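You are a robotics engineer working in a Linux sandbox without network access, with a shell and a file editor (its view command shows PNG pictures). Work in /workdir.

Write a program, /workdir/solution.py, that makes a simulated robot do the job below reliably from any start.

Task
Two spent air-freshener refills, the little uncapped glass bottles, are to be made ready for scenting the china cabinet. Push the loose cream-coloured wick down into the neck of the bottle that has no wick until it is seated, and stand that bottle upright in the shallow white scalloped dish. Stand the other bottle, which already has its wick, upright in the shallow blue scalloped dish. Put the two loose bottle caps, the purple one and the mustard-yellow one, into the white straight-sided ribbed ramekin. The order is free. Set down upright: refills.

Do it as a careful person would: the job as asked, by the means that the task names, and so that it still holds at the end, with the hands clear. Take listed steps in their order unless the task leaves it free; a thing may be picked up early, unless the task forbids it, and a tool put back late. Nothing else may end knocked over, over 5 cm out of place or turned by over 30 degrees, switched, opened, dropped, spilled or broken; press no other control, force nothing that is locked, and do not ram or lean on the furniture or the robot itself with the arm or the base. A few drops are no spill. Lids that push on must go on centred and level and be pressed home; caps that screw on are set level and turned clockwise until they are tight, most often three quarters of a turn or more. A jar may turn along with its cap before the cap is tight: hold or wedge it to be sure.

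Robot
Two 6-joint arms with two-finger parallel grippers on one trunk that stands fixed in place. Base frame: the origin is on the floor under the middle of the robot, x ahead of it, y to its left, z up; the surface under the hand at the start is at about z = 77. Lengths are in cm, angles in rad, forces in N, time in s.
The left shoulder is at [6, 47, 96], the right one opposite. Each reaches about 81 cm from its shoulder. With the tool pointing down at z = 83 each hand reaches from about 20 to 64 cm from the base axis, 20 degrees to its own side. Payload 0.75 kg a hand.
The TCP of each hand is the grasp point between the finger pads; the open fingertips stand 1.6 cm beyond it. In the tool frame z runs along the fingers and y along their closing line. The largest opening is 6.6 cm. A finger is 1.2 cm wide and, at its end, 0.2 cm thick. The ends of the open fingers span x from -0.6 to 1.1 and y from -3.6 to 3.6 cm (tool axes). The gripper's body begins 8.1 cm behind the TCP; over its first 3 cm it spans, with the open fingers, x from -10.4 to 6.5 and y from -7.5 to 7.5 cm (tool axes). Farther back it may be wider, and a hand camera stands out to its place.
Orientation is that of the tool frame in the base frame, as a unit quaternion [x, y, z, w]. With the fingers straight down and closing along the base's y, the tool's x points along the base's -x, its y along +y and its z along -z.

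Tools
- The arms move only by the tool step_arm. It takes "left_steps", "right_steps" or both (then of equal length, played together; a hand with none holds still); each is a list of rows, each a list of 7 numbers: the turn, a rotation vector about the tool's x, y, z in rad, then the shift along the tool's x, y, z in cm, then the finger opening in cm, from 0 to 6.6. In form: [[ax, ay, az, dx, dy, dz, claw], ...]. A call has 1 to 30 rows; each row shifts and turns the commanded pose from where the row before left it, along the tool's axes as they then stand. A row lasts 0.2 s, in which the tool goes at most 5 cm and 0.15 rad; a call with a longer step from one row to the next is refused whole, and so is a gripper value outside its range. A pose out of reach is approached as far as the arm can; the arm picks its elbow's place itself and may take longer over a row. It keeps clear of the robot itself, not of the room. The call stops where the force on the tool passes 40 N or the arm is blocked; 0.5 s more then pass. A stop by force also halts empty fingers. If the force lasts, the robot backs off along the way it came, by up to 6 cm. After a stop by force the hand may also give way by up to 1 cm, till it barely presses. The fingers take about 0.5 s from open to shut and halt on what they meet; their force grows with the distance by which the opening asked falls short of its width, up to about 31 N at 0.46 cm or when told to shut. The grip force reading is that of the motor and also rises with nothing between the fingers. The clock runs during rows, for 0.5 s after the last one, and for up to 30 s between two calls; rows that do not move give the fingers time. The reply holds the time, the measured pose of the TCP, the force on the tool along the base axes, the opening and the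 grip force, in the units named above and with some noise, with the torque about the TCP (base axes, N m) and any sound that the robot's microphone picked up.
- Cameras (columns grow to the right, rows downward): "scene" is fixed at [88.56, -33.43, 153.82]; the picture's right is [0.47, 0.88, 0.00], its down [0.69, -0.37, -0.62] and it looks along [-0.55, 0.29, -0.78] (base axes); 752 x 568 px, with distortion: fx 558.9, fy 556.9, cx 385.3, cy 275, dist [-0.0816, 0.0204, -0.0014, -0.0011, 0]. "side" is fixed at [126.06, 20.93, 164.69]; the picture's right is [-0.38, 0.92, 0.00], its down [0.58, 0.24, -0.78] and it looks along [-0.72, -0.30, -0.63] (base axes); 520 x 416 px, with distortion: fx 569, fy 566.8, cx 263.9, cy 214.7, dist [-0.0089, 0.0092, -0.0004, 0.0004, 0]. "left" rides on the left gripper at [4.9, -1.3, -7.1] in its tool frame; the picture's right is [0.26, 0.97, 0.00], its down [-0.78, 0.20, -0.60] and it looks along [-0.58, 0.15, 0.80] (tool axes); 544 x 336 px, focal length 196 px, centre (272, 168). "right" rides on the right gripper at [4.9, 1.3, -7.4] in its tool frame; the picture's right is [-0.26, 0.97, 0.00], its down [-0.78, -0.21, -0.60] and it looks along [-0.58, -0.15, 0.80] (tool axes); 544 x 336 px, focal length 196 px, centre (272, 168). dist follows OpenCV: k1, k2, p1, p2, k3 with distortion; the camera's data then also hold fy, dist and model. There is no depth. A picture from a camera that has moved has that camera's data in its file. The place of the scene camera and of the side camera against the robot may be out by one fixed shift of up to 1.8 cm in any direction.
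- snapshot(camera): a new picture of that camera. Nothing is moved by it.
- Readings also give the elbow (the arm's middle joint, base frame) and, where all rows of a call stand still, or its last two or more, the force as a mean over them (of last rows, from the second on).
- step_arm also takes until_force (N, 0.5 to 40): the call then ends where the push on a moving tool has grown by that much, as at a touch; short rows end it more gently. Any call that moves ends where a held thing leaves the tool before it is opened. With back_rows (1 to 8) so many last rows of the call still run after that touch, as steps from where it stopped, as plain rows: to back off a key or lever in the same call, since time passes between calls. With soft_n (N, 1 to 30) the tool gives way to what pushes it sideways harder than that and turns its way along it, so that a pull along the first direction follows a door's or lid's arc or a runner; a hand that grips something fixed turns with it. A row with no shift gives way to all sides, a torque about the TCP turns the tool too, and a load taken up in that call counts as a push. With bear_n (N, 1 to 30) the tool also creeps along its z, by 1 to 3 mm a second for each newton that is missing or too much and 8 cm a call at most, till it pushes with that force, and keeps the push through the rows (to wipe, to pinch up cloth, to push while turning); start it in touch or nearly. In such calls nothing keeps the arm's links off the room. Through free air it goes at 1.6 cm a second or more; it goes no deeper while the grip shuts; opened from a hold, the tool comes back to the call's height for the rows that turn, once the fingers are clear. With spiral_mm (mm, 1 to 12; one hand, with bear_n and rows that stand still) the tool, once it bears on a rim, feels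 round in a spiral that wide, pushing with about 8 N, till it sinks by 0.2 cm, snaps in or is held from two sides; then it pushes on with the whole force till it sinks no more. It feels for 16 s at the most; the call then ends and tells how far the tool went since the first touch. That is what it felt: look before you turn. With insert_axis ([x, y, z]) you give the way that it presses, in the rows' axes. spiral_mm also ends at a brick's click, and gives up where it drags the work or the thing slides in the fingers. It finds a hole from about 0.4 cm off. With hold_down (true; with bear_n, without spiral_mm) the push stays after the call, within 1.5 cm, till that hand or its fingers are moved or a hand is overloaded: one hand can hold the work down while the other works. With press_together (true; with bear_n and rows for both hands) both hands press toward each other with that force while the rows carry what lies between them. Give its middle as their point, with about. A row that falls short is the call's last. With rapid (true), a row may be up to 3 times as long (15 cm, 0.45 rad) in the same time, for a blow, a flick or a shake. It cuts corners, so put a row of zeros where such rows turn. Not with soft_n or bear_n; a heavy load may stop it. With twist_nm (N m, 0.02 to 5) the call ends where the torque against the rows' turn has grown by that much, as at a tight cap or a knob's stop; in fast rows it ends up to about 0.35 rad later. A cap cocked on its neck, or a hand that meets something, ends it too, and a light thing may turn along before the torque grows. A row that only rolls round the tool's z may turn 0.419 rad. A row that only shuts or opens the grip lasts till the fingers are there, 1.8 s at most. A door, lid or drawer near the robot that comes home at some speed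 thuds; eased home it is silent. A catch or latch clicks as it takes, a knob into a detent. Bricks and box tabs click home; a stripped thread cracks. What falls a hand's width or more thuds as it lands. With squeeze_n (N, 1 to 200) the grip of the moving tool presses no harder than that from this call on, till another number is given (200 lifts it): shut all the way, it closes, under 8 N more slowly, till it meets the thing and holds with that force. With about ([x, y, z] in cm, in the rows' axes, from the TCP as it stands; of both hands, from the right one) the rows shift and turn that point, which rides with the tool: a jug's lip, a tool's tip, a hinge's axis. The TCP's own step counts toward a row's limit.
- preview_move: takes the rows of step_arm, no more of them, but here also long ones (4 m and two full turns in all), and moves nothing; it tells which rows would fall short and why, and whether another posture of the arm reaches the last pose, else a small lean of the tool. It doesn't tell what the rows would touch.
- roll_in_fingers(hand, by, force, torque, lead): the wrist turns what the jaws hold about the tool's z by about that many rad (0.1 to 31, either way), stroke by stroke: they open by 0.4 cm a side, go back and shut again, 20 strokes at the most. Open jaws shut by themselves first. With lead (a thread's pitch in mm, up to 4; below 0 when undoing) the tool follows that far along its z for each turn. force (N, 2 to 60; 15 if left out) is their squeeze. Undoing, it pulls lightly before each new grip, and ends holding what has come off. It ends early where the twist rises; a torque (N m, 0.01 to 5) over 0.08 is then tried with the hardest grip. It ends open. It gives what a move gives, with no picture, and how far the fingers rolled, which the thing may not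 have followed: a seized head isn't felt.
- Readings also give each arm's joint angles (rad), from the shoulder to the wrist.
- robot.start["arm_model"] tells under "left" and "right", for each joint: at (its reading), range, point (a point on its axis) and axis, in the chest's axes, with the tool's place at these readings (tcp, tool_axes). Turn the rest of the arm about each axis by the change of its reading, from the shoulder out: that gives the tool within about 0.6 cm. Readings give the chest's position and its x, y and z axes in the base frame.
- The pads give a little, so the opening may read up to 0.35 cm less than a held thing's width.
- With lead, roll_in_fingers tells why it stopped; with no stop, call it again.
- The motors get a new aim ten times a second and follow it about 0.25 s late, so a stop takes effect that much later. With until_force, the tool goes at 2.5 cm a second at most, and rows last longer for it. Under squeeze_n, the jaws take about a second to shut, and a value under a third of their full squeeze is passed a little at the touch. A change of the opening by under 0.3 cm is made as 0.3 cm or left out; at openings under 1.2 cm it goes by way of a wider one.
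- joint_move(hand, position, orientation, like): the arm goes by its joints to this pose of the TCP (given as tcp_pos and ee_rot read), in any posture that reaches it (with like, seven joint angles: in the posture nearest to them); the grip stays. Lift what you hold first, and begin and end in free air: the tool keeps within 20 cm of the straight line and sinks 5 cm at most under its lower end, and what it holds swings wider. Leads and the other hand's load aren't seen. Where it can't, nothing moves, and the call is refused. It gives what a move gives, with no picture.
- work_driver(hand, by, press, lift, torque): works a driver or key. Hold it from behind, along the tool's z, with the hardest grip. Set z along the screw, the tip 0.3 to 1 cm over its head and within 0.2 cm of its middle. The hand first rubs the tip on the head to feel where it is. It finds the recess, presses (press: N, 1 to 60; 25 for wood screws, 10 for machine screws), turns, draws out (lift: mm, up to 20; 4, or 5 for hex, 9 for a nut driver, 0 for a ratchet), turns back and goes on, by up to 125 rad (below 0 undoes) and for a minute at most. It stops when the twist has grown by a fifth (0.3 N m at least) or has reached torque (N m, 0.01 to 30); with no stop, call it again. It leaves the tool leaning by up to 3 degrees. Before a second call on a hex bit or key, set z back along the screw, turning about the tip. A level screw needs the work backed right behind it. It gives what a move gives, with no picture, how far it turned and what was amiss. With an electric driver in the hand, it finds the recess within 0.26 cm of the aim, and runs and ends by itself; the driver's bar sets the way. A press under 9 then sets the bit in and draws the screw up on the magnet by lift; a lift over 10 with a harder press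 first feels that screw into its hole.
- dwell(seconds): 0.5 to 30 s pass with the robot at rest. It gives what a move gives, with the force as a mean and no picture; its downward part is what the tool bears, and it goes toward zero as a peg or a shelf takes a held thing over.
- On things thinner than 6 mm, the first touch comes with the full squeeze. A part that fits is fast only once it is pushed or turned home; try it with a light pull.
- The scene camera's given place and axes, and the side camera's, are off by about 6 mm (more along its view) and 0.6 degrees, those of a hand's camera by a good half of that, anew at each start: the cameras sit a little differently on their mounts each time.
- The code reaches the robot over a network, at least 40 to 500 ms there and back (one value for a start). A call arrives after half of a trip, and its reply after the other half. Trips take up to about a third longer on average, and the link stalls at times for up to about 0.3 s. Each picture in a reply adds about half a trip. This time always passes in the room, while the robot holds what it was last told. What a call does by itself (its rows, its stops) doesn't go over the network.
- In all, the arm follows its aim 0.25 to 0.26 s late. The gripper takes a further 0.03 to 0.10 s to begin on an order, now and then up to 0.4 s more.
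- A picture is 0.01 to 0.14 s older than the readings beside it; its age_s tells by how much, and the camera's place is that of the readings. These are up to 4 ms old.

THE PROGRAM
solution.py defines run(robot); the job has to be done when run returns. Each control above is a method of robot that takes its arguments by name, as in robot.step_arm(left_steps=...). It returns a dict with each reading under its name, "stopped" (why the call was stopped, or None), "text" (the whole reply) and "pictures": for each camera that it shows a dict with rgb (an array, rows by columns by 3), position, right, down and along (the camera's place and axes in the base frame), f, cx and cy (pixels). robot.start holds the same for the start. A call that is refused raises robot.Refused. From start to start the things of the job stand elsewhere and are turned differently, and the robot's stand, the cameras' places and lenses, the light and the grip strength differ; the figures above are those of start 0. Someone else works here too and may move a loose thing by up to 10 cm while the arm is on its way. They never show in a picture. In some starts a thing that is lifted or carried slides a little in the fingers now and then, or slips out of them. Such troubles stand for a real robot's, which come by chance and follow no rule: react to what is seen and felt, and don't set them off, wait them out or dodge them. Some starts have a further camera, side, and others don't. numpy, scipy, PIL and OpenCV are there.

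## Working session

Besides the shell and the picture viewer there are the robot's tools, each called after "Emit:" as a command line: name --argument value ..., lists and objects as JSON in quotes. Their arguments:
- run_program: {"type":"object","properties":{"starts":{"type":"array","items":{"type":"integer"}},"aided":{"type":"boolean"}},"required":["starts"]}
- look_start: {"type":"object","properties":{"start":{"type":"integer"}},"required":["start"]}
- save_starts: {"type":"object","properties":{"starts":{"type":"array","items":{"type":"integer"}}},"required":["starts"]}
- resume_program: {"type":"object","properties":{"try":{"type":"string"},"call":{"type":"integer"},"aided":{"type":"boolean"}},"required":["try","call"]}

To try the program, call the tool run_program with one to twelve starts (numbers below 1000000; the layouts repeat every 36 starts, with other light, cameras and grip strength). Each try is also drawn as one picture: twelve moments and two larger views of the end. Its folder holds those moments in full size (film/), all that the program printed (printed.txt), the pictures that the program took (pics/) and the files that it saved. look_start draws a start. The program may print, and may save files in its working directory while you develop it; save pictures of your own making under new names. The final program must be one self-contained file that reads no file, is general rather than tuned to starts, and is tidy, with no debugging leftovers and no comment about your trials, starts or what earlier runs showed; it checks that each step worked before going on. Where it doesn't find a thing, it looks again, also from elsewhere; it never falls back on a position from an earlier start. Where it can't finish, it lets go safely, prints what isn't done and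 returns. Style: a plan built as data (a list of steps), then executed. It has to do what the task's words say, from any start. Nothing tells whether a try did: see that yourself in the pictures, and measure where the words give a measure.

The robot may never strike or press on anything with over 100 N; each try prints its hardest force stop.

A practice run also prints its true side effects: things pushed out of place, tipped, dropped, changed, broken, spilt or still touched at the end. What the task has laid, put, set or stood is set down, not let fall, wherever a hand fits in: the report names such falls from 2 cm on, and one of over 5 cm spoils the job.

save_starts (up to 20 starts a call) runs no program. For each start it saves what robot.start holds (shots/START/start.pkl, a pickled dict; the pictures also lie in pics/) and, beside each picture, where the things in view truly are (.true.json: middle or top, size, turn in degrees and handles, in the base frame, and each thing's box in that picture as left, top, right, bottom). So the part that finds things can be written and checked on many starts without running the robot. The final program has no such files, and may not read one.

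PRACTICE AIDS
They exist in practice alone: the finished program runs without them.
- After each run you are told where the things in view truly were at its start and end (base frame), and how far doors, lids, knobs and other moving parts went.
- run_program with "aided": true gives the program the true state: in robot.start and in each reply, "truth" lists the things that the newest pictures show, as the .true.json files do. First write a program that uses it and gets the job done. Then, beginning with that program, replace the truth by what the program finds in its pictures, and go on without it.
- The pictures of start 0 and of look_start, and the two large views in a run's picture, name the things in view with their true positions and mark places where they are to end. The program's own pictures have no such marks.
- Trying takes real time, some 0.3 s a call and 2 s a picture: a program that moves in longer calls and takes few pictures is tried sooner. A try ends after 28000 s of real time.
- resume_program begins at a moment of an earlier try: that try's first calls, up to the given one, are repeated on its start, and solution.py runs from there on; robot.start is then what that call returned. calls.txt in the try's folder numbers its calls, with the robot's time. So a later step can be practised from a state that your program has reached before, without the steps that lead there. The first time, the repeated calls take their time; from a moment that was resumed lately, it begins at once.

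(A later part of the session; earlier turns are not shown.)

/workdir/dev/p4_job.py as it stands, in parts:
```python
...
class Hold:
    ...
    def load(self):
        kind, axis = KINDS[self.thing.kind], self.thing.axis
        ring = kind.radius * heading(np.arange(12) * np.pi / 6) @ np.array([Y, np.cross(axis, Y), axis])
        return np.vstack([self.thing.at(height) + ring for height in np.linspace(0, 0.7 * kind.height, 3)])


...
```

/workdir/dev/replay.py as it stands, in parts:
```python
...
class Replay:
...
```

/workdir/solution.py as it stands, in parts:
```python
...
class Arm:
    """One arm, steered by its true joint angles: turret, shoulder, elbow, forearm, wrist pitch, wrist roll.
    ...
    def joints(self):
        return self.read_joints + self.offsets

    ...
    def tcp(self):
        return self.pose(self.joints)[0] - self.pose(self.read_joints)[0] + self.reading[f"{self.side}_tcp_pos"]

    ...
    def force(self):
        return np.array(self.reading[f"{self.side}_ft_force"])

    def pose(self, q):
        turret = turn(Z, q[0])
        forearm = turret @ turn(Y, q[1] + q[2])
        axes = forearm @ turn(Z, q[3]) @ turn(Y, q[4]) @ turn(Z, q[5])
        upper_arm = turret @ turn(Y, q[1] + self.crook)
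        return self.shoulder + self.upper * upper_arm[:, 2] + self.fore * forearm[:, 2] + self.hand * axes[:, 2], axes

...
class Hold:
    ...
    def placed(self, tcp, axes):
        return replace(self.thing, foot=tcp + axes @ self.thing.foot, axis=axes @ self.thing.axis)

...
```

```bash
cd /workdir/runs; ls 009_start1/pics | wc -l; ls -la 009_start5 | grep -E "log|film.png"; grep -v -E "^      (white dish|blue dish|ramekin|purple cap|yellow cap|wicked bottle|bare bottle|wick):" 009_start1/notes.txt | sed -n '125,290p' | cut -c1-200
```

```text
710
-rw-r--r--  1 agent agent   1256778 Jan  1  1970 film.png
-rw-r--r--  1 agent agent 254583320 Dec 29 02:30 log.pkl
497       truth vanilla refill cap [56.8, 10.9, 85.1] 0
499 look_for  ->  ramekin: ramekin[54.26  8.71 78.11] sc 0.67
500       truth vanilla refill cap [54.0, 6.1, 84.9] 0
503       truth vanilla refill cap [37.7, -0.8, 81.8] 3
504       truth vanilla refill cap [37.6, -0.7, 80.7] 3
505       truth vanilla refill cap [37.7, -1.0, 80.4] 3
505 lower  -> True left [ 0.04 -0.11  0.25] Fz 3.3 
505 set_down TROUBLE the yellow cap did not come to stand where it should
506       truth vanilla refill cap [36.0, 1.5, 78.3] 90
544 survey  -> None 
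544 best_way yellow cap ramekin -> inf None None 
582 survey  -> None 
582 best_way yellow cap ramekin -> inf None None 
620 survey  -> None 
620 best_way yellow cap ramekin -> inf None None 
658 survey  -> None 
658 best_way yellow cap ramekin -> inf None None 
696 survey  -> None 
696 best_way wicked bottle blue dish -> 0.18 right 0.15 
700 look_for  ->  wicked bottle: bottle[ 40.99 -12.61  76.34] sc 0.74 proud
710 lower  -> False left [-0.02  0.01 -0.05] Fz 4.0 
713       truth lavender refill bottle [41.1, -14.1, 82.1] 0
713 take right wicked bottle 0.15 84.84 -> None op 3.95 foot [0.41 0.   2.88] q [ 0.77  0.58  1.59  0.01  0.83 -0.01]
714       truth lavender refill bottle [31.3, -1.0, 84.9] 0
716 look_for  ->  blue dish: blue dish[25.12  1.83 77.16] sc 0.74
717       truth lavender refill bottle [25.6, 0.7, 85.1] 0
720       truth lavender refill bottle [25.5, 0.7, 84.3] 1
721       truth lavender refill bottle [25.5, 0.6, 83.6] 1
722       truth lavender refill bottle [25.5, 0.8, 83.1] 0
723       truth lavender refill bottle [25.5, 0.8, 82.8] 0
723 lower  -> False left [-0.04  0.1  -0.22] Fz 3.0 
724       truth lavender refill bottle [25.6, 0.7, 82.2] 1
725       truth lavender refill bottle [25.6, 0.6, 81.9] 0
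726       truth lavender refill bottle [25.6, 0.7, 81.6] 0
728       truth lavender refill bottle [25.5, 0.6, 81.1] 1
729       truth lavender refill bottle [25.6, 0.8, 80.7] 1
730 lower  -> False left [0.01 0.12 0.08] Fz 6.3 
730 set_down TROUBLE the wicked bottle did not come to stand where it should
731       truth lavender refill bottle [41.0, -14.1, 82.8] 0
732       truth lavender refill bottle [41.0, -14.2, 82.2] 0
733       truth lavender refill bottle [41.0, -14.2, 81.6] 0
734       truth lavender refill bottle [41.0, -14.2, 81.3] 0
734 lower  -> False left [-0.03 -0.1  -0.18] Fz 4.6 
735       truth lavender refill bottle [41.1, -14.1, 80.8] 0
736       truth lavender refill bottle [41.0, -14.1, 80.4] 0
739 lower  -> True left [0.02 0.05 1.18] Fz 10.8 
743 set_down  -> None 
781 survey  -> None 
781 best_way wicked bottle blue dish -> 0.18 right 0.15 
785 look_for  ->  wicked bottle: bottle[ 41.05 -12.62  76.33] sc 0.75 proud
795 lower  -> False left [ 0.05  0.06 -0.02] Fz 5.4 
798       truth lavender refill bottle [41.0, -14.0, 82.3] 0
798 take right wicked bottle 0.15 84.83 -> None op 3.95 foot [ 0.37 -0.    2.79] q [0.78 0.58 1.58 0.   0.84 0.  ]
799       truth lavender refill bottle [31.4, -1.0, 84.8] 0
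801 look_for  ->  blue dish: blue dish[24.79  1.72 77.07] sc 0.75
802       truth lavender refill bottle [25.3, 0.4, 85.0] 0
805       truth lavender refill bottle [25.2, 0.5, 84.2] 0
806       truth lavender refill bottle [25.2, 0.5, 83.6] 0
807       truth lavender refill bottle [25.1, 0.5, 83.0] 0
808 lower  -> False left [-0.08 -0.01 -0.06] Fz 4.6 
809       truth lavender refill bottle [25.1, 0.5, 82.2] 0
810       truth lavender refill bottle [25.2, 0.8, 81.9] 0
811       truth lavender refill bottle [25.2, 0.5, 81.4] 1
813       truth lavender refill bottle [25.2, 0.6, 80.9] 0
814       truth lavender refill bottle [25.2, 0.5, 80.6] 0
815 lower  -> True left [ 0.01 -0.01  0.22] Fz 9.7 
819 set_down  -> None 
823 look_for  ->  wicked bottle: bottle[24.78  1.69 76.63] sc 0.67 proud
827 look_for  ->  wick: wick[ 33.9  -23.13  77.57][-0.03  1.    0.  ] sc 1.00
834 lower  -> False left [-0.05  0.03 -0.11] Fz 3.0 
839 lower  -> True left [ 0.01 -0.09  0.66] Fz 12.3 
840       truth vanilla wick [33.7, -20.0, 77.3] 90
844       truth vanilla wick [33.8, -19.8, 79.0] 90
844 take right wick 1.05 81.91 -> None op 0.49 foot [4.45 0.04 3.8 ] q [ 0.97  0.71  1.48 -0.3   1.39 -0.49]
845       truth vanilla wick [40.3, -32.0, 90.5] 50
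846       truth vanilla wick [40.5, -32.7, 90.5] 48
847       truth vanilla wick [42.4, -37.4, 90.4] 31
848       truth vanilla wick [45.2, -45.1, 90.2] 0
850 look_for  ->  bare bottle: bottle[ 54.89 -32.05  77.19] sc 0.57
851       truth vanilla wick [56.0, -37.8, 89.1] 9
854       truth vanilla wick [50.7, -33.3, 89.3] 5
856 aim right bare bottle -> [ 0.02  0.51  2.   -1.35 -0.75  0.73] bottle[ 55.18 -31.52  77.  ] sc 0.94
857       truth vanilla wick [55.0, -33.0, 88.3] 1
860 slid_wick  -> wick[ 55.   -31.5   83.77] sc 0.44 moved [-0.02  0.02 -0.16]
861       truth vanilla wick [55.2, -32.9, 87.4] 0
864 lower  -> True left [0.09 0.04 0.6 ] Fz 7.4 true wick [55.3, -32.9, 87.1] t1 bottle [55.1, -33.1, 80.0] t0
865       truth vanilla wick [55.2, -33.0, 87.7] 0
866       truth vanilla wick [55.2, -33.0, 88.6] 0
867       truth vanilla wick [55.1, -33.0, 88.2] 1
869 slid_wick  -> wick[ 55.09 -31.45  84.05] sc 0.66 moved [-0.    0.    0.16]
870       truth vanilla wick [55.2, -33.0, 87.5] 1
873       truth vanilla wick [55.4, -32.9, 87.2] 1
874 lower  -> True left [0.16 0.14 0.81] Fz 7.6 true wick [55.3, -32.9, 87.2] t1 bottle [55.2, -33.0, 80.1] t3
875       truth vanilla wick [55.2, -33.1, 87.6] 1
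876       truth vanilla wick [55.2, -33.1, 88.5] 1
877       truth vanilla wick [55.2, -33.1, 88.2] 1
879 slid_wick  -> wick[ 55.15 -31.58  82.94] sc 0.55 moved [ 0.01  0.   -1.1 ]
880       truth vanilla wick [55.0, -32.9, 87.3] 0
880 lower  -> False left [-0.23  0.07 -0.18] Fz 4.3 true wick [55.0, -32.9, 87.3] t0 bottle [55.1, -33.1, 80.0] t0
881       truth vanilla refill bottle [55.4, -33.1, 80.2] 5
881       truth vanilla wick [55.5, -32.9, 87.3] 1
882 lower  -> True left [0.41 0.17 3.96] Fz 11.3 true wick [55.5, -32.8, 87.3] t1 bottle [55.4, -33.1, 80.2] t5
883       truth vanilla refill bottle [55.1, -33.1, 80.0] 0
883       truth vanilla wick [55.7, -33.4, 87.1] 12
884       truth vanilla wick [52.6, -36.8, 79.6] 126
899 lower  -> False left [ 0.05 -0.02 -0.06] Fz 4.4 
904 look_for  ->  bare bottle: bottle[ 56.17 -31.93  76.68] sc 0.71
904 press_home TROUBLE the wick is not seated
971 survey  -> None 
971 best_way TROUBLE the wicked bottle is not to be seen
1037 survey  -> None 
1037 best_way TROUBLE the wicked bottle is not to be seen
1103 survey  -> None 
1103 best_way TROUBLE the wicked bottle is not to be seen
1169 survey  -> None 
1235 survey  -> None 
1301 survey  -> None 
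1367 survey  -> None 
1433 survey  -> None 
1433 best_way bare bottle white dish -> 0.79 right 0.35 
1438 look_for  ->  bare bottle: bottle[ 55.7  -31.27  76.44] sc 0.99
1448 lower  -> False left [ 0.07 -0.04  0.02] Fz 4.3 
1451       truth vanilla refill bottle [55.1, -33.1, 82.1] 0
1451       truth vanilla wick [52.4, -37.1, 80.1] 135
1451 take right bare bottle 0.35 84.94 -> None op 3.93 foot [1.  0.  2.8] q [ 0.23  0.59  1.6   0.32  0.68 -0.77]
1452       truth vanilla refill bottle [65.1, -26.0, 84.5] 1
1452       truth vanilla wick [53.2, -36.0, 77.3] 90
1454 look_for  ->  white dish: white dish[ 63.1  -18.47  77.23] sc 0.75
1455       truth vanilla refill bottle [62.9, -20.4, 84.9] 1
1458       truth vanilla refill bottle [62.8, -20.4, 83.8] 2
1459       truth vanilla refill bottle [62.7, -20.3, 83.2] 2
1460       truth vanilla refill bottle [62.6, -20.3, 82.7] 2
1460 lower  -> False left [-0.11  0.04 -0.09] Fz 4.5 
1461       truth vanilla refill bottle [62.7, -20.4, 82.0] 2
1462       truth vanilla refill bottle [62.8, -20.4, 81.7] 2
1463       truth vanilla refill bottle [62.6, -20.4, 81.1] 2
1465       truth vanilla refill bottle [62.8, -20.2, 80.9] 2
1465 lower  -> True left [0.11 0.14 0.68] Fz 2.9 
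1466       truth vanilla refill bottle [62.8, -20.2, 80.4] 0
1469 set_down  -> None 
1473 look_for  ->  bare bottle: bottle[ 63.27 -18.24  76.66] sc 0.86
1535 survey  -> None 
```

```bash
cd /workdir/runs; grep -v -E "^      (white dish|blue dish|ramekin|purple cap|yellow cap|wicked bottle|bare bottle|wick):" 009_start5/notes.txt | awk '$1<200 || $1>1060' | grep -v -E "truth (lavender|vanilla) refill cap" | cut -c1-260 | head -150
```

```text
36 calibrate  -> None [ 0.   -0.21  0.2   3.43 -1.99  2.14] [ 0.35  0.21 -0.43]
36 survey  -> None 
36 best_way purple cap ramekin -> 2.59 right 0.15 
40 look_for  ->  purple cap: purple cap[ 22.76 -17.92  77.56] sc 0.89
48   !! step_arm ["right hand out of reach, approached as far as the arm can: row 1 (row 1: the arm would meet the robot's body; short by 0.4 cm and 0.0 rad)"]
48 lower TROUBLE the right arm was stopped: out of reach
48 take TROUBLE the right arm was stopped: out of reach
86 survey  -> None 
86 best_way purple cap ramekin -> 2.58 right 0.15 
90 look_for  ->  purple cap: purple cap[ 22.79 -17.9   77.54] sc 0.90
99 lower  -> False left [-0.03 -0.05 -0.  ] Fz 5.0 
102 take right purple cap 0.15 83.94 -> None op 2.37 foot [0.42 0.   3.3 ] q [1.04 0.16 2.26 0.   0.58 0.  ]
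105 look_for  ->  ramekin: ramekin[40.48 -0.9  77.26] sc 0.64
111 look_for  ->  ramekin: ramekin[40.73 -0.57 77.36] sc 0.62
117 look_for  ->  ramekin: ramekin[41.04 -0.41 77.42] sc 0.70
123 look_for  ->  ramekin: ramekin[40.74 -0.45 77.14] sc 0.63
130 lower  -> False left [0.05 0.03 0.05] Fz 7.1 
134 lower  -> True left [0.02 0.06 1.32] Fz 14.5 
138 set_down  -> None 
176 survey  -> None 
176 best_way purple cap ramekin -> 2.58 right 0.15 
180 look_for  ->  purple cap: purple cap[ 22.93 -17.91  77.56] sc 0.91
188 lower  -> False left [-0.01 -0.02  0.07] Fz 6.7 
191 take right purple cap 0.15 83.96 -> None op 2.37 foot [ 0.52 -0.    3.36] q [ 1.05  0.16  2.25  0.01  0.58 -0.01]
194 look_for  ->  ramekin: ramekin[40.53 -0.91 77.21] sc 0.67
1126 survey  -> None 
1126 best_way TROUBLE the wicked bottle is not to be seen
1192 survey  -> None 
1192 best_way TROUBLE the wicked bottle is not to be seen
1258 survey  -> None 
1258 best_way TROUBLE the wicked bottle is not to be seen
1324 survey  -> None 
1329 look_for  ->  wick: wick[ 34.14 -23.65  77.68][-0.01  1.    0.  ] sc 0.99
1336 lower  -> False left [-0.09 -0.02 -0.08] Fz 5.9 
1340 lower  -> True left [0.06 0.   0.73] Fz 10.3 
1341       truth vanilla wick [33.6, -20.0, 77.4] 90
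1345       truth vanilla wick [33.8, -20.0, 78.9] 90
1345 take right wick 1.05 82.01 -> None op 0.48 foot [ 4.54 -0.15  3.93] q [ 0.96  0.71  1.49 -0.31  1.39 -0.49]
1346       truth vanilla wick [23.3, -27.8, 90.4] 53
1347       truth vanilla wick [17.3, -32.1, 90.3] 0
1349 look_for  ->  bare bottle: bottle[ 31.77 -37.89  76.83] sc 0.72
1350       truth vanilla wick [25.1, -29.5, 83.3] 0
1350   !! step_arm ["right hand out of reach, approached as far as the arm can: row 24 (row 24: the arm would meet the robot's body; short by 1.5 cm and 0.052 rad)"]
1350 aim TROUBLE the right arm was stopped: out of reach
1351       truth vanilla wick [29.4, -22.5, 91.7] 71
1352       truth vanilla wick [33.6, -20.0, 80.2] 90
1353       truth vanilla wick [33.7, -20.1, 79.5] 90
1354       truth vanilla wick [33.7, -20.1, 78.9] 90
1355       truth vanilla wick [33.5, -19.9, 78.6] 90
1355 lower  -> False left [-0.11  0.11 -0.11] Fz 4.3 true wick [33.5, -19.9, 78.6] t90 bottle [31.6, -38.6, 80.0] t0
1356       truth vanilla wick [33.5, -20.0, 78.1] 90
1357       truth vanilla wick [33.5, -20.1, 77.7] 90
1358       truth vanilla wick [33.6, -20.1, 77.4] 90
1359 lower  -> True left [ 0.04 -0.04  1.22] Fz 10.1 true wick [33.6, -20.1, 77.4] t90 bottle [31.6, -38.6, 80.0] t0
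1363 set_down  -> None 
1428 survey  -> None 
1433 look_for  ->  wick: wick[ 33.69 -23.69  77.69][0.01 1.   0.  ] sc 0.99
1440 lower  -> False left [-0.01 -0.01 -0.02] Fz 5.0 
1444 lower  -> True left [0.1  0.06 0.73] Fz 11.6 
1445       truth vanilla wick [33.1, -20.0, 77.3] 90
1449       truth vanilla wick [33.3, -20.2, 78.9] 90
1449 take right wick 1.05 82.03 -> None op 0.48 foot [ 4.59 -0.05  3.91] q [ 0.96  0.7   1.51 -0.3   1.39 -0.48]
1450       truth vanilla wick [23.1, -27.8, 90.4] 53
1451       truth vanilla wick [17.3, -32.1, 90.3] 0
1453 look_for  ->  bare bottle: bottle[ 31.66 -39.4   76.73] sc 0.58
1454       truth vanilla wick [21.9, -37.6, 90.6] 108
1455       truth vanilla wick [31.8, -42.3, 89.1] 18
1456       truth vanilla wick [34.0, -43.8, 88.9] 11
1459       truth vanilla wick [27.9, -44.4, 84.0] 2
1462       truth vanilla wick [25.2, -54.8, 90.2] 0
1464 look_for  ->  bare bottle: bottle[ 33.67 -37.86  76.62] sc 0.60
1465       truth vanilla wick [27.9, -63.1, 91.0] 85
1466       truth vanilla wick [32.9, -54.1, 91.4] 83
1467       truth vanilla wick [35.0, -47.0, 91.0] 80
1468       truth vanilla wick [31.9, -50.7, 92.7] 77
1469       truth vanilla wick [25.4, -52.3, 90.0] 0
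1471 look_for  ->  bare bottle: bottle[ 32.28 -37.44  76.84] sc 0.77
1472       truth vanilla wick [28.7, -62.0, 91.0] 55
1473       truth vanilla wick [23.8, -76.9, 90.8] 67
1474       truth vanilla wick [21.5, -71.8, 91.4] 74
1475       truth vanilla wick [23.6, -67.1, 91.3] 74
1476       truth vanilla wick [35.1, -46.6, 89.3] 9
1477       truth vanilla wick [34.8, -44.1, 86.0] 7
1480       truth vanilla wick [32.3, -47.3, 81.5] 13
1480   !! step_arm ['stopped in row 21 (right hand): the force on the tool passed its limit at 40 N (the readings are from after the stop); the commanded pose is now the m']
1480 aim TROUBLE the right arm was stopped: stopped in row 21 (right hand): the force on the tool passed its limit at 40 N (the readings are from after the stop); the commanded pose is now the measured one
1481       truth vanilla wick [32.6, -32.0, 93.3] 56
1482       truth vanilla wick [33.7, -18.9, 80.8] 99
1483       truth vanilla wick [33.5, -18.8, 80.0] 98
1484       truth vanilla wick [33.3, -18.9, 79.4] 98
1485       truth vanilla wick [33.3, -18.9, 78.8] 98
1485 lower  -> False left [-0.08 -0.04 -0.02] Fz 5.2 true wick [33.3, -18.9, 78.8] t98 bottle [31.6, -38.6, 80.0] t0
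1486       truth vanilla wick [33.4, -19.0, 78.0] 99
1488 lower  -> True left [ 0.13 -0.02  1.64] Fz 9.5 true wick [33.5, -18.9, 77.8] t97 bottle [31.6, -38.6, 80.0] t0
1489       truth vanilla wick [33.5, -19.0, 77.3] 90
1492 set_down  -> None 
1557 survey  -> None 
1562 look_for  ->  wick: wick[ 33.38 -22.62  77.69][0.03 1.   0.  ] sc 0.99
1569 lower  -> False left [-0.02  0.02 -0.1 ] Fz 4.9 
1573 lower  -> True left [-0.04 -0.07  0.76] Fz 10.2 
1578       truth vanilla wick [33.4, -19.0, 78.8] 91
1578 take right wick 1.05 82.03 -> None op 0.48 foot [ 4.52 -0.06  3.85] q [ 0.97  0.73  1.45 -0.28  1.43 -0.45]
1579       truth vanilla wick [23.1, -27.4, 90.3] 53
1580       truth vanilla wick [17.3, -32.2, 90.3] 0
1582 look_for  ->  bare bottle: bottle[ 31.7  -37.88  76.84] sc 0.71
1583       truth vanilla wick [25.1, -29.2, 83.3] 1
1583   !! step_arm ["right hand out of reach, approached as far as the arm can: row 24 (row 24: the arm would meet the robot's body; short by 1.5 cm and 0.052 rad)"]
1583 aim TROUBLE the right arm was stopped: out of reach
1584       truth vanilla wick [29.3, -21.9, 91.7] 70
1585       truth vanilla wick [33.2, -19.1, 80.1] 90
1586       truth vanilla wick [33.5, -19.1, 79.4] 90
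1587       truth vanilla wick [33.4, -19.0, 78.7] 90
1588 lower  -> False left [ 0.05 -0.   -0.06] Fz 5.1 true wick [33.4, -18.9, 78.6] t90 bottle [31.6, -38.6, 80.0] t0
1589       truth vanilla wick [33.4, -18.9, 77.9] 90
1590       truth vanilla wick [33.3, -19.0, 77.6] 91
1591       truth vanilla wick [33.4, -18.8, 77.4] 90
1592 lower  -> True left [0.09 0.13 1.29] Fz 11.6 true wick [33.4, -18.8, 77.3] t90 bottle [31.6, -38.6, 80.0] t0
1596 set_down  -> None 
1661 survey  -> None 
1666 look_for  ->  wick: wick[ 33.33 -22.39  77.58][0.05 1.   0.  ] sc 0.99
1669 take TROUBLE the right hand cannot get at the wick
1734 survey  -> None 
1739 look_for  ->  wick: wick[ 33.3  -22.46  77.68][0.05 1.   0.  ] sc 0.99
1742 take TROUBLE the right hand cannot get at the wick
1807 survey  -> None 
1807 best_way bare bottle white dish -> 1.24 right 0.85 
1816 look_for  ->  bare bottle: bottle[ 32.22 -37.52  76.72] sc 0.98
1826 lower  -> True left [0.03 0.03 0.04] Fz 13.6 
1826 take TROUBLE the hand met something above the bare bottle
1895 survey  -> None 
1895 best_way bare bottle white dish -> 1.24 right 0.85 
1904 look_for  ->  bare bottle: bottle[ 32.23 -37.56  76.75] sc 0.98
1914 lower  -> False left [-0.05 -0.02 -0.  ] Fz 10.5 
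1915       truth vanilla refill bottle [32.3, -38.8, 80.1] 1
1917       truth vanilla refill bottle [32.0, -38.5, 81.3] 13
1917 take right bare bottle 0.85 85.25 -> None op 4.03 foot [1.64 0.   2.31] q [-0.01  0.06  2.78 -1.12 -0.54 -0.17]
1918       truth vanilla refill bottle [35.4, -35.8, 83.8] 25
1919       truth vanilla refill bottle [39.4, -32.7, 83.7] 27
1920       truth vanilla refill bottle [43.5, -29.7, 83.7] 24
1921       truth vanilla refill bottle [44.1, -29.1, 83.6] 23
1922       truth vanilla refill bottle [56.4, -19.6, 83.6] 14
1925       truth vanilla refill bottle [51.4, -29.9, 93.4] 15
1927 look_for  ->  white dish: white dish[ 63.04 -17.6   77.29] sc 0.89
1928       truth vanilla refill bottle [62.9, -19.0, 83.4] 14
1931       truth vanilla refill bottle [62.9, -18.9, 82.6] 14
1932       truth vanilla refill bottle [62.8, -19.0, 82.0] 14
1933       truth vanilla refill bottle [62.9, -18.9, 81.5] 14
1933 lower  -> False left [ 0.03  0.08 -0.  ] Fz 4.1 
1934       truth vanilla refill bottle [62.9, -19.0, 80.8] 14
1936 lower  -> True left [ 0.17 -0.02  1.88] Fz 8.2 
```

```bash
cd /workdir/runs; sed -n '1,12p;34,42p;60,110p' 009_start1/calls.txt | tr '\n' ';'; echo; ls -la --time-style=full-iso 009_start5/pics | sed -n '4,6p'; ls -la --time-style=full-iso 009_start1/pics | sed -n '4,6p'; ls 009_start1/pics | head -8; df -h /workdir | tail -1; python -c "import mujoco" 2>&1 | tail -1
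```

```text
1 5.6 s step_arm;2 6.7 s step_arm;3 9.5 s step_arm;4 10.6 s dwell;5 10.8 s snapshot;6 13.9 s step_arm;7 15.1 s dwell;8 15.2 s snapshot;9 18.2 s step_arm;10 19.3 s dwell;11 19.5 s snapshot;12 22.7 s step_arm;34 59.1 s step_arm;35 60.2 s dwell;36 60.4 s snapshot;37 81.8 s step_arm;38 82.8 s step_arm;39 86.5 s step_arm;40 87.6 s dwell;41 87.8 s snapshot;42 90.9 s step_arm;60 116.2 s joint_move;61 120.8 s step_arm;62 122.0 s dwell;63 122.1 s snapshot;64 124.2 s step_arm;65 127.4 s step_arm;66 128.6 s dwell;67 128.7 s snapshot;68 130.3 s step_arm;69 131.4 s dwell;70 131.6 s snapshot;71 132.7 s step_arm;72 133.7 s step_arm;73 134.9 s step_arm;74 136.0 s step_arm;75 136.8 s step_arm;76 139.0 s step_arm;77 140.2 s dwell;78 141.6 s step_arm;79 145.1 s step_arm;80 146.3 s dwell;81 146.4 s snapshot;82 148.3 s step_arm;83 149.5 s dwell;84 149.6 s snapshot;85 151.2 s step_arm;86 152.3 s dwell;87 152.4 s snapshot;88 155.0 s step_arm;89 156.1 s dwell;90 156.2 s snapshot;91 158.9 s step_arm;92 160.1 s dwell;93 160.2 s snapshot;94 162.9 s step_arm;95 164.2 s dwell;96 164.3 s snapshot;97 167.0 s step_arm;98 168.1 s dwell;99 168.3 s snapshot;100 171.0 s step_arm;101 172.1 s dwell;102 172.3 s snapshot;103 177.2 s step_arm;104 178.1 s step_arm;105 178.9 s step_arm;106 180.2 s step_arm;107 182.6 s step_arm;108 183.5 s joint_move;109 190.2 s step_arm;110 191.9 s step_arm;
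-rw-r--r-- 1 agent agent    194 1970-01-01 00:00:00.000000000 +0000 000_left.json
-rw-r--r-- 1 agent agent 243065 1970-01-01 00:00:00.000000000 +0000 000_left.png
-rw-r--r-- 1 agent agent    197 1970-01-01 00:00:00.000000000 +0000 000_right.json
-rw-r--r-- 1 agent agent    194 1970-01-01 00:00:00.000000000 +0000 000_left.json
-rw-r--r-- 1 agent agent 228502 1970-01-01 00:00:00.000000000 +0000 000_left.png
-rw-r--r-- 1 agent agent    193 1970-01-01 00:00:00.000000000 +0000 000_right.json
000_left.json
000_left.png
000_right.json
000_right.png
000_scene.json
000_scene.png
000_side.json
000_side.png
/dev/vda        252G  3.0G   79G   4% /
```

View /workdir/runs/009_start1/film.png

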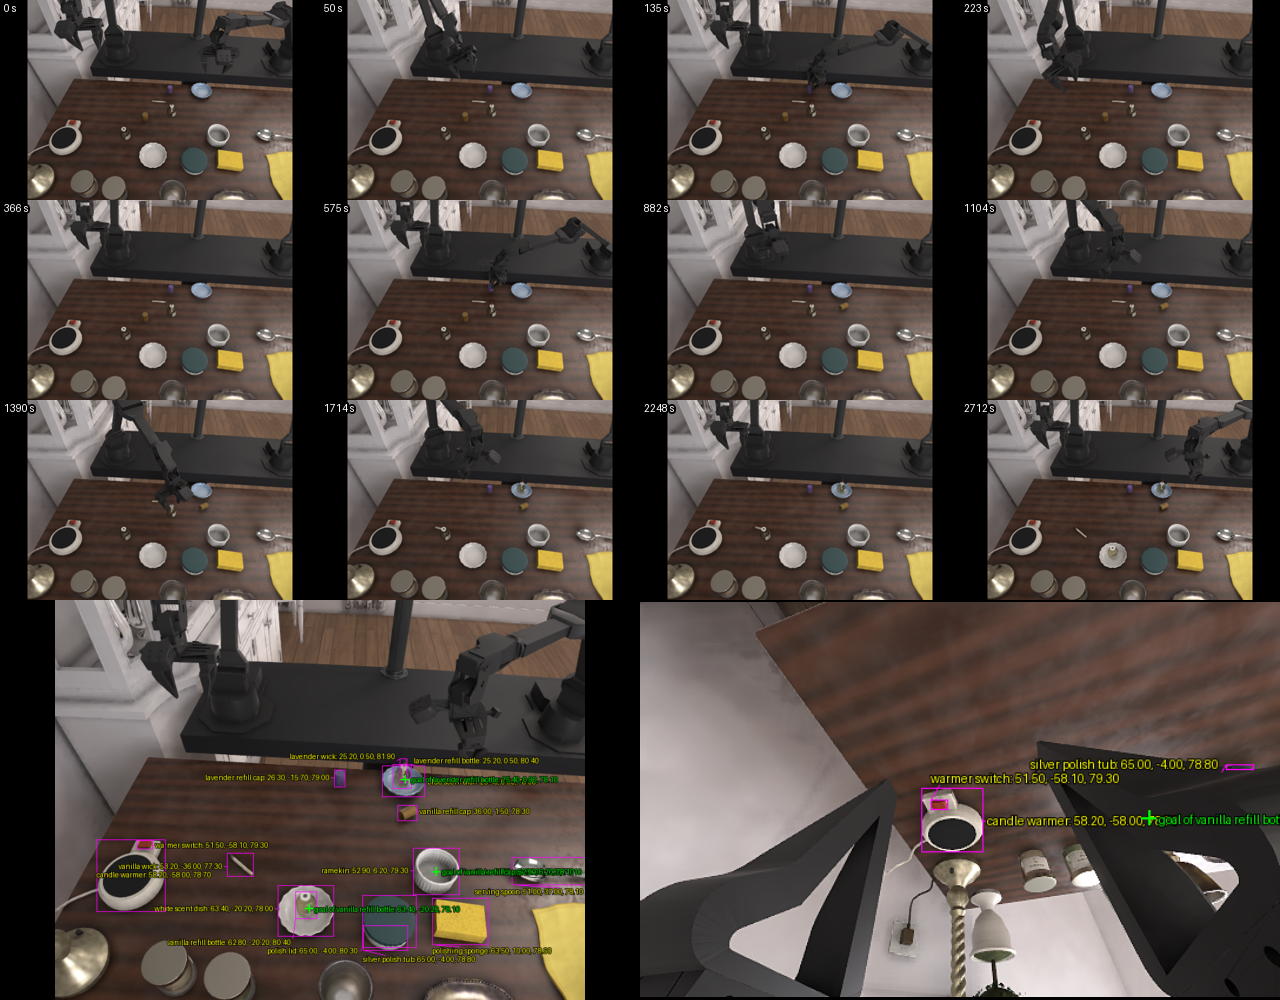

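```bash
cd /workdir/dev; cp ../solution.py sol009.py; cat > an1.py <<'E'
import sys,time,pickle
from replay import *
import sol009 as S
run=sys.argv[1]
R=Replay(run)
out=[]
_send=S.Arm.send
def send(self,rows,**o):
    try: _send(self,rows,**o)
    finally:
        if rows: out.append((R.i,self.side,len(rows),self.tcp.copy(),self.pose(self.goal)[0],self.pose(self.command+self.offsets)[0],self.force.copy(),self.opening,self.held.name if self.held else None,self.joints.copy(),self.goal.copy(),self.command+self.offsets,self.rising.copy()))
S.Arm.send=send
views={}
_snap=S.Arm.snap
def snap(self):
    v=_snap(self); v.call=R.i; v.side=self.side; v.tcp=self.tcp; v.tool=self.axes; v.held=self.held.placed(self.tcp,self.axes) if self.held else None; v.truth=dict(R.truth); v.opening=self.opening
    views[R.i]=v
    return v
S.Arm.snap=snap
# skip repeated identification by caching nothing: just time it
t=time.time()
try: S.run(R)
except End as e: print(e)
print(time.time()-t)
pickle.dump(out,open(f'/tmp/w/{run}_moves.pkl','wb'))
for v in views.values(): v.rgb=v.rgb.astype(np.uint8); v.smooth=None
pickle.dump(views,open(f'/tmp/w/{run}_views.pkl','wb'))
E
mkdir -p /tmp/w; free -m; (timeout 560 python an1.py 009_start1 > /tmp/w/an1_1.txt 2>&1 &) ; sleep 240; cat /tmp/w/an1_1.txt | tail -5; free -m
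```

```text
               total        used        free      shared  buff/cache   available
Mem:            3984         330        3697          13         161        3654
Swap:              0           0           0
               total        used        free      shared  buff/cache   available
Mem:            3984        1557        2382          13         270        2427
Swap:              0           0           0
```

```bash
sleep 200; cat /tmp/w/an1_1.txt | tail -8; free -m; ps aux | grep an1 | head -2
```

```text
    room = min(clearance(poses, max(arm.opening, 1.0), things, load), *(tcp[2] - level + 2 for tcp, _ in poses))
               ~~~~~~~~~^^^^^^^^^^^^^^^^^^^^^^^^^^^^^^^^^^^^^^^^^^^^
  File "/workdir/dev/sol009.py", line 714, in clearance
    room = points[:, :len(GRIPPER_BODY), 2].min() - TABLE - 0.5
           ~~~~~~^^^^^^^^^^^^^^^^^^^^^^^^^^
IndexError: too many indices for array: array is 1-dimensional, but 3 were indexed

408.9570472240448
               total        used        free      shared  buff/cache   available
Mem:            3984         338        3420          13         453        3646
Swap:              0           0           0
agent     2901  0.0  0.0    664   316 ?        D    02:43   0:00 grep an1
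```

```bash
cd /workdir/dev; (timeout 900 python an1.py 009_start5 > /tmp/w/an1_5.txt 2>&1 &); cat > an2.py <<'E'
import sys,pickle,numpy as np
np.set_printoptions(suppress=True,precision=2,linewidth=220)
M=pickle.load(open(f'/tmp/w/{sys.argv[1]}_moves.pkl','rb'))
for rng in sys.argv[2:]:
    a,b=map(int,rng.split('-'))
    for m in M:
        if a<=m[0]<=b:
            print(m[0],m[1][0],m[2],'tcp',m[3],'tcp-goal',m[3]-m[4],'F',m[6],'op',m[7],'dq(mrad)',np.round((m[9]-m[10])*1000).astype(int),''.join('+' if r else '-' for r in m[12]))
    print()
E
python an2.py 009_start1 68-78 103-105 151-159 239-244 503-505 720-730 805-815 857-882 1458-1465
```

```text
68 l 4 tcp [ 28.31 -14.87  84.4 ] tcp-goal [-0.21  0.02 -0.18] F [-11.6  33.3  -1.5] op 4.99 dq(mrad) [-3  4 -5 -1  8 -5] ++--+-
71 l 1 tcp [ 28.35 -14.43  84.63] tcp-goal [-0.09  0.06  0.05] F [ 12.6 -36.4  -1.7] op 4.99 dq(mrad) [-1 -7 11 -3 -4 -3] +-+---
72 l 2 tcp [ 28.54 -14.34  83.23] tcp-goal [ 0.03  0.19 -0.45] F [-2.7  5.1  4.8] op 4.99 dq(mrad) [ 2  9 -5 -3  9 -1] +++---
73 l 2 tcp [ 28.48 -14.48  82.46] tcp-goal [ 0.03  0.15 -0.32] F [ 1.  -0.3  5.5] op 4.99 dq(mrad) [ 2  2  6 -6  0  0] -++---
74 l 2 tcp [ 28.47 -14.51  81.57] tcp-goal [ 0.04  0.12 -0.31] F [ 2.5 -7.6  6.1] op 4.99 dq(mrad) [ 2  2  3 -6  0  1] -++---
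75 l 1 tcp [ 28.38 -14.56  81.31] tcp-goal [-0.04  0.05 -0.29] F [ 3.9 -8.3  5.7] op 4.99 dq(mrad) [ 2  5 -1 -6  3  1] -++---
76 l 2 tcp [ 28.21 -14.55  80.82] tcp-goal [-0.2   0.06 -0.78] F [  7.4 -18.3   5.1] op 2.42 dq(mrad) [-1 12  3 -3 -3 -2] -++---
78 l 4 tcp [ 28.33 -14.71  83.61] tcp-goal [-0.08 -0.09  0.  ] F [-0.9  4.6 -7.9] op 2.42 dq(mrad) [ -1   7 -17  -3  11  -6] ----+-

103 l 21 tcp [ 28.17 -14.44  83.62] tcp-goal [-0.08  0.07 -0.16] F [ 3.  -6.9  4.8] op 2.39 dq(mrad) [ 0 -3 10  0 -4  1] -+++--
104 l 1 tcp [ 28.14 -14.26  82.41] tcp-goal [-0.18  0.3  -0.67] F [-8.4 20.5  2.2] op 2.39 dq(mrad) [-3  6  6  6  8 -1] ++++-+
105 l 1 tcp [ 28.4  -14.69  82.72] tcp-goal [ 0.    0.09 -0.08] F [-12.6  32.2   1.1] op 2.39 dq(mrad) [-1 -3  6  6  0  0] ++-+++

151 l 4 tcp [ 28.07 -14.41  84.25] tcp-goal [-0.1   0.13 -0.23] F [-11.4  31.   -1.3] op 4.99 dq(mrad) [-2 -4 14  4 -7  2] ++-+++
154 l 1 tcp [ 28.03 -14.11  84.41] tcp-goal [-0.03 -0.01 -0.08] F [ 12.2 -33.9  -1.9] op 4.99 dq(mrad) [-3 -2  5  6 -5  2] +-++-+
155 l 2 tcp [ 28.12 -13.94  83.33] tcp-goal [ 0.03  0.15 -0.26] F [ 2.  -7.6  6.5] op 4.99 dq(mrad) [ 1  1 10  1 -3  6] ++++-+
156 l 2 tcp [ 28.1  -13.96  82.35] tcp-goal [ 0.05  0.24 -0.34] F [ 2.9 -4.   4.9] op 4.99 dq(mrad) [ 2 -1 13  1 -5  8] -+++--
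157 l 2 tcp [ 28.14 -14.43  81.55] tcp-goal [ 0.11 -0.13 -0.23] F [ 1.6 -0.5  4.1] op 4.99 dq(mrad) [ -1  10 -12   6   0  -3] -+-+--
158 l 1 tcp [ 27.91 -14.08  81.36] tcp-goal [-0.06 -0.01 -0.1 ] F [ 13.2 -33.2  -2.3] op 4.99 dq(mrad) [-1  2 -1  4  0  3] --++-+
159 l 1 tcp [ 28.06 -14.13  81.22] tcp-goal [-0.01 -0.05 -0.1 ] F [-7.6 17.9  3.3] op 4.99 dq(mrad) [ 1  2 -4 -4  0  8] ++---+

239 l 19 tcp [ 27.93 -13.84  83.94] tcp-goal [-0.06  0.15 -0.28] F [ 2.2 -3.4  5. ] op 2.39 dq(mrad) [-2  0  8  5 -1  0] -+++--
240 l 1 tcp [ 27.92 -13.99  83.3 ] tcp-goal [-0.11  0.12 -0.21] F [-9.6 27.5  1.8] op 2.39 dq(mrad) [-2 -3 15  5 -7  0] -+-+--
241 l 1 tcp [ 28.03 -13.99  82.5 ] tcp-goal [-0.05  0.14 -0.41] F [ 0.6 -2.3  5.6] op 2.39 dq(mrad) [-1  1 10  2 -5  2] ++++-+
242 l 1 tcp [ 28.12 -13.89  81.8 ] tcp-goal [ 0.07  0.25 -0.42] F [ 2.7 -7.8  6.4] op 2.39 dq(mrad) [ 2 -2 17  3 -8  1] ++++--
243 l 1 tcp [ 27.97 -14.19  81.68] tcp-goal [ 0.    0.03 -0.24] F [-10.3  31.1   0.9] op 2.39 dq(mrad) [-2  0  6  6 -7 -4] -+-+--
244 l 1 tcp [ 27.96 -14.09  81.63] tcp-goal [-0.01 -0.    0.02] F [ 10.8 -34.   -4.1] op 2.39 dq(mrad) [-1 -4  7  2 -4  1] +-++-+

503 l 14 tcp [39.17  0.51 83.54] tcp-goal [-0.    0.08 -0.01] F [ 4.5 -4.6  5.4] op 2.39 dq(mrad) [ 2 -2  4 -2 -2 11] -+++-+
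504 l 1 tcp [39.08  0.63 82.45] tcp-goal [-0.09  0.25 -0.39] F [-4.1  7.8  3.6] op 2.39 dq(mrad) [ 3  4  4  0  3 -1] -+++--
505 l 1 tcp [39.22  0.3  82.2 ] tcp-goal [-0.03  0.08 -0.09] F [-10.7  15.5   3.3] op 2.39 dq(mrad) [-1  2 -1  2  6 -1] -+-+--

720 r 1 tcp [25.08  1.79 83.5 ] tcp-goal [-0.03 -0.06 -0.11] F [1.3 3.2 4.6] op 3.95 dq(mrad) [ 1  0  3 -4 -2  3] +++--+
721 r 1 tcp [25.04  1.71 82.75] tcp-goal [-0.09 -0.14 -0.26] F [ 0.5 -0.2  3.8] op 3.95 dq(mrad) [ 1  4  0 -4  5  3] +++--+
722 r 1 tcp [25.12  1.91 82.25] tcp-goal [-0.06 -0.03 -0.16] F [ -6.  -16.2   2.2] op 3.95 dq(mrad) [ 2  6 -5 -4  5  4] ++---+
723 r 1 tcp [25.07  1.91 81.95] tcp-goal [-0.1   0.03 -0.32] F [1.3 3.8 3. ] op 3.95 dq(mrad) [ 2  8  0 -2 -4  6] +++--+
724 r 1 tcp [25.18  1.84 81.39] tcp-goal [-0.02  0.04 -0.18] F [1.5 5.  4.5] op 3.95 dq(mrad) [ 1  4 -1 -4 -1  0] -++---
725 r 1 tcp [25.14  1.72 81.07] tcp-goal [-0.01 -0.06 -0.2 ] F [0.9 0.3 3.3] op 3.95 dq(mrad) [ 0  4 -2 -2  1 -1] +++--+
726 r 1 tcp [25.14  1.79 80.79] tcp-goal [ 0.01 -0.06 -0.18] F [ -4.8 -11.2   3.3] op 3.95 dq(mrad) [-1  4 -3 -2  1 -2] ++---+
727 r 1 tcp [25.13  1.84 80.52] tcp-goal [ 0.02 -0.02 -0.15] F [1.6 3.8 5. ] op 3.95 dq(mrad) [ 1  3  0 -6 -2  5] +++--+
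728 r 1 tcp [25.08  1.74 80.26] tcp-goal [-0.01 -0.09 -0.11] F [2.1 4.6 4.3] op 3.95 dq(mrad) [ 1 -1  4 -5 -1  4] +++--+
729 r 1 tcp [25.13  1.87 79.89] tcp-goal [ 0.02 -0.01 -0.18] F [ -6.4 -18.5   2. ] op 3.95 dq(mrad) [ 1  5 -4 -5  2  6] ++---+
730 r 1 tcp [25.12  1.93 79.64] tcp-goal [ 0.03  0.09 -0.13] F [2.3 4.1 6.3] op 3.95 dq(mrad) [ 1  6 -5 -3  1 -1] +++--+

805 r 1 tcp [24.83  1.66 83.36] tcp-goal [ 0.14 -0.09 -0.16] F [2.1 4.6 4.8] op 3.87 dq(mrad) [-2  2  3 -1 -5 -2] +++--+
806 r 1 tcp [24.73  1.66 82.69] tcp-goal [ 0.09 -0.09 -0.22] F [2.5 5.1 4.9] op 3.87 dq(mrad) [-2  2  2  0 -4 -3] +++--+
807 r 1 tcp [24.73  1.66 82.1 ] tcp-goal [ 0.06 -0.1  -0.21] F [2.3 4.1 4.7] op 3.87 dq(mrad) [-1  1  4  0 -4 -3] +++---
808 r 1 tcp [24.69  1.66 81.92] tcp-goal [-0.01 -0.11 -0.22] F [2.4 4.2 4.6] op 3.87 dq(mrad) [-1  1  5  0 -5 -2] +++---
809 r 1 tcp [24.71  1.63 81.3 ] tcp-goal [-0.05 -0.14 -0.14] F [-0.2 -0.2  5.1] op 3.87 dq(mrad) [ 0  1  2  0  0 -1] -++---
810 r 1 tcp [24.82  1.91 81.  ] tcp-goal [ 0.01  0.1  -0.14] F [ -8.5 -18.2   1.6] op 3.87 dq(mrad) [ 1  7 -9 -1  6  0] -+----
811 r 1 tcp [24.79  1.63 80.57] tcp-goal [ 0.01 -0.01 -0.27] F [1.6 5.1 4.1] op 3.87 dq(mrad) [ 2  8 -4 -6  1  1] -++---
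812 r 1 tcp [24.79  1.61 80.37] tcp-goal [ 0.03 -0.07 -0.17] F [2.3 4.  4.6] op 3.87 dq(mrad) [ 0  3  0 -2  0 -4] +++--+
813 r 1 tcp [24.81  1.7  80.05] tcp-goal [ 0.07 -0.03 -0.19] F [ -5.3 -12.8   2.6] op 3.87 dq(mrad) [-1  5 -5  0  3 -3] ++---+
814 r 1 tcp [24.84  1.68 79.76] tcp-goal [ 0.12 -0.03 -0.18] F [2.4 4.6 4.2] op 3.87 dq(mrad) [-1  5 -2 -5 -1  2] +++--+
815 r 1 tcp [24.77  1.66 79.6 ] tcp-goal [ 0.11 -0.05 -0.04] F [2.4 4.6 9.7] op 3.87 dq(mrad) [-1  1 -1 -5 -1  3] +++--+

857 r 6 tcp [ 54.39 -32.39  89.96] tcp-goal [-0.15 -0.01 -0.19] F [-13.2   1.    3.2] op 0.49 dq(mrad) [ 1  0  5  2  0 -9] -+---+
858 r 1 tcp [ 54.48 -32.38  89.79] tcp-goal [-0.07 -0.   -0.07] F [3.7 1.3 4.9] op 0.49 dq(mrad) [-1  0  3 -1 -2 -9] -+++--
861 r 1 tcp [ 54.57 -32.3   89.08] tcp-goal [-0.16  0.02 -0.08] F [-12.4  -1.8   4.2] op 0.49 dq(mrad) [ 1 -1  5  5 -1 -6] ++-+--
862 r 1 tcp [ 54.69 -32.26  88.95] tcp-goal [-0.09  0.08 -0.01] F [-13.3  -0.8   3.1] op 0.49 dq(mrad) [ 1 -1  0 -6  0  1] ++-+--
863 r 1 tcp [ 54.72 -32.27  88.82] tcp-goal [-0.02  0.08  0.06] F [3.8 0.4 5.6] op 0.49 dq(mrad) [ 0  0  0  1 -4 -4] -+++--
864 r 1 tcp [ 54.71 -32.3   88.82] tcp-goal [0.04 0.09 0.26] F [2.7 3.4 7.4] op 0.49 dq(mrad) [ 1 -3 -3 -2 -3  6] -+++--
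865 r 2 tcp [ 54.61 -32.4   89.36] tcp-goal [-0.06 -0.01 -0.09] F [-1.4  0.3 -7.9] op 0.49 dq(mrad) [-1  0 -1 -6  1  4] ----++
866 r 2 tcp [ 54.59 -32.4   90.28] tcp-goal [-0.03 -0.08 -0.04] F [-1.  -1.4 -9.1] op 0.49 dq(mrad) [ 0 -1  1 -7  1  4] +---++
867 r 1 tcp [ 54.54 -32.37  89.88] tcp-goal [-0.07 -0.05 -0.13] F [1.1 1.2 4.2] op 0.49 dq(mrad) [ 0  2 -1 -9 -1 -2] ++++--
870 r 1 tcp [ 54.58 -32.37  89.21] tcp-goal [-0.11 -0.03 -0.11] F [3.6 1.  4.3] op 0.49 dq(mrad) [  0   1   5   8  -3 -14] -+++--
871 r 1 tcp [ 54.54 -32.37  88.99] tcp-goal [-0.14 -0.03 -0.13] F [-0.8  0.2  4.4] op 0.49 dq(mrad) [ -2  -1   6   4  -3 -11] -+++--
872 r 1 tcp [ 54.5  -32.39  88.81] tcp-goal [-0.2  -0.06 -0.11] F [ 0.3 -0.6  5.3] op 0.49 dq(mrad) [-2 -2  6 -3 -2 -2] -+++--
873 r 1 tcp [ 54.75 -32.29  88.87] tcp-goal [-0.03  0.01  0.15] F [-13.3  -0.5   5.3] op 0.49 dq(mrad) [ -1  -4  -3 -10  -2   8] ++-+--
874 r 1 tcp [ 54.72 -32.26  88.86] tcp-goal [0.06 0.09 0.35] F [4.4 0.7 7.6] op 0.49 dq(mrad) [ -2  -2  -6  -6 -10   6] -+++--
875 r 2 tcp [ 54.64 -32.45  89.3 ] tcp-goal [-0.02 -0.1  -0.12] F [-2.5  0.4 -8.3] op 0.49 dq(mrad) [ -2   0  -1 -15   2   5] ----++
876 r 1 tcp [ 54.63 -32.42  90.16] tcp-goal [ 0.04 -0.06  0.  ] F [-0.8  1.  -8.2] op 0.49 dq(mrad) [-2  1 -3 -8  2  0] ----++
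877 r 1 tcp [ 54.56 -32.44  89.88] tcp-goal [-0.03 -0.08  0.03] F [4.3 0.9 5.9] op 0.49 dq(mrad) [-2 -2  0 -5  1  1] -+++--
880 r 1 tcp [ 54.45 -32.26  88.98] tcp-goal [-0.2   0.   -0.18] F [-3.3 -0.6  4.3] op 0.49 dq(mrad) [-1  0  3 -9  0  9] ++++--
881 r 1 tcp [ 54.86 -32.24  88.95] tcp-goal [0.05 0.07 0.49] F [-13.    0.    8.3] op 0.49 dq(mrad) [ 0 -9 -2 -5 -1 10] -+-+--
882 r 1 tcp [ 54.89 -32.23  88.92] tcp-goal [0.26 0.16 0.85] F [ 3.9  1.2 11.3] op 0.49 dq(mrad) [  2 -12  -4  15  -3  -5] -+++--

1458 r 1 tcp [ 63.14 -18.52  83.27] tcp-goal [ 0.19 -0.03 -0.41] F [3.3 0.2 4.9] op 3.87 dq(mrad) [ -1  21 -29  -1  15  -6] +++--+
1459 r 1 tcp [ 63.07 -18.38  82.77] tcp-goal [ 0.15  0.08 -0.31] F [6.1 3.4 4.9] op 3.87 dq(mrad) [  1  19 -29  -3  17  -2] +++--+
1460 r 1 tcp [ 62.98 -18.42  82.22] tcp-goal [ 0.04  0.09 -0.35] F [6.6 3.6 4.5] op 3.87 dq(mrad) [  2  15 -21  -3  14   0] -++---
1461 r 1 tcp [ 63.03 -18.53  81.5 ] tcp-goal [ 0.01  0.01 -0.36] F [6.2 2.8 5.3] op 3.87 dq(mrad) [  1  12 -12  -4   7   1] -++---
1462 r 1 tcp [ 63.18 -18.46  81.19] tcp-goal [ 0.12  0.03 -0.37] F [-26.7 -13.    1.8] op 3.87 dq(mrad) [  1  17 -22  -4  10   0] -+---+
1463 r 1 tcp [ 62.92 -18.56  80.66] tcp-goal [-0.07 -0.07 -0.6 ] F [7.3 4.6 3.1] op 3.87 dq(mrad) [ 0 14 -9 -1  6 -2] -++--+
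1464 r 1 tcp [ 63.   -18.58  80.53] tcp-goal [-0.12 -0.16 -0.44] F [-24.1 -12.8   2.3] op 3.87 dq(mrad) [ 0  6  3 -3  4  3] -+--++
1465 r 1 tcp [ 63.2  -18.32  80.39] tcp-goal [ 0.    0.02 -0.28] F [-18.9 -10.5   2.9] op 3.87 dq(mrad) [ 1  8 -9 -7  7  6] ++---+
```

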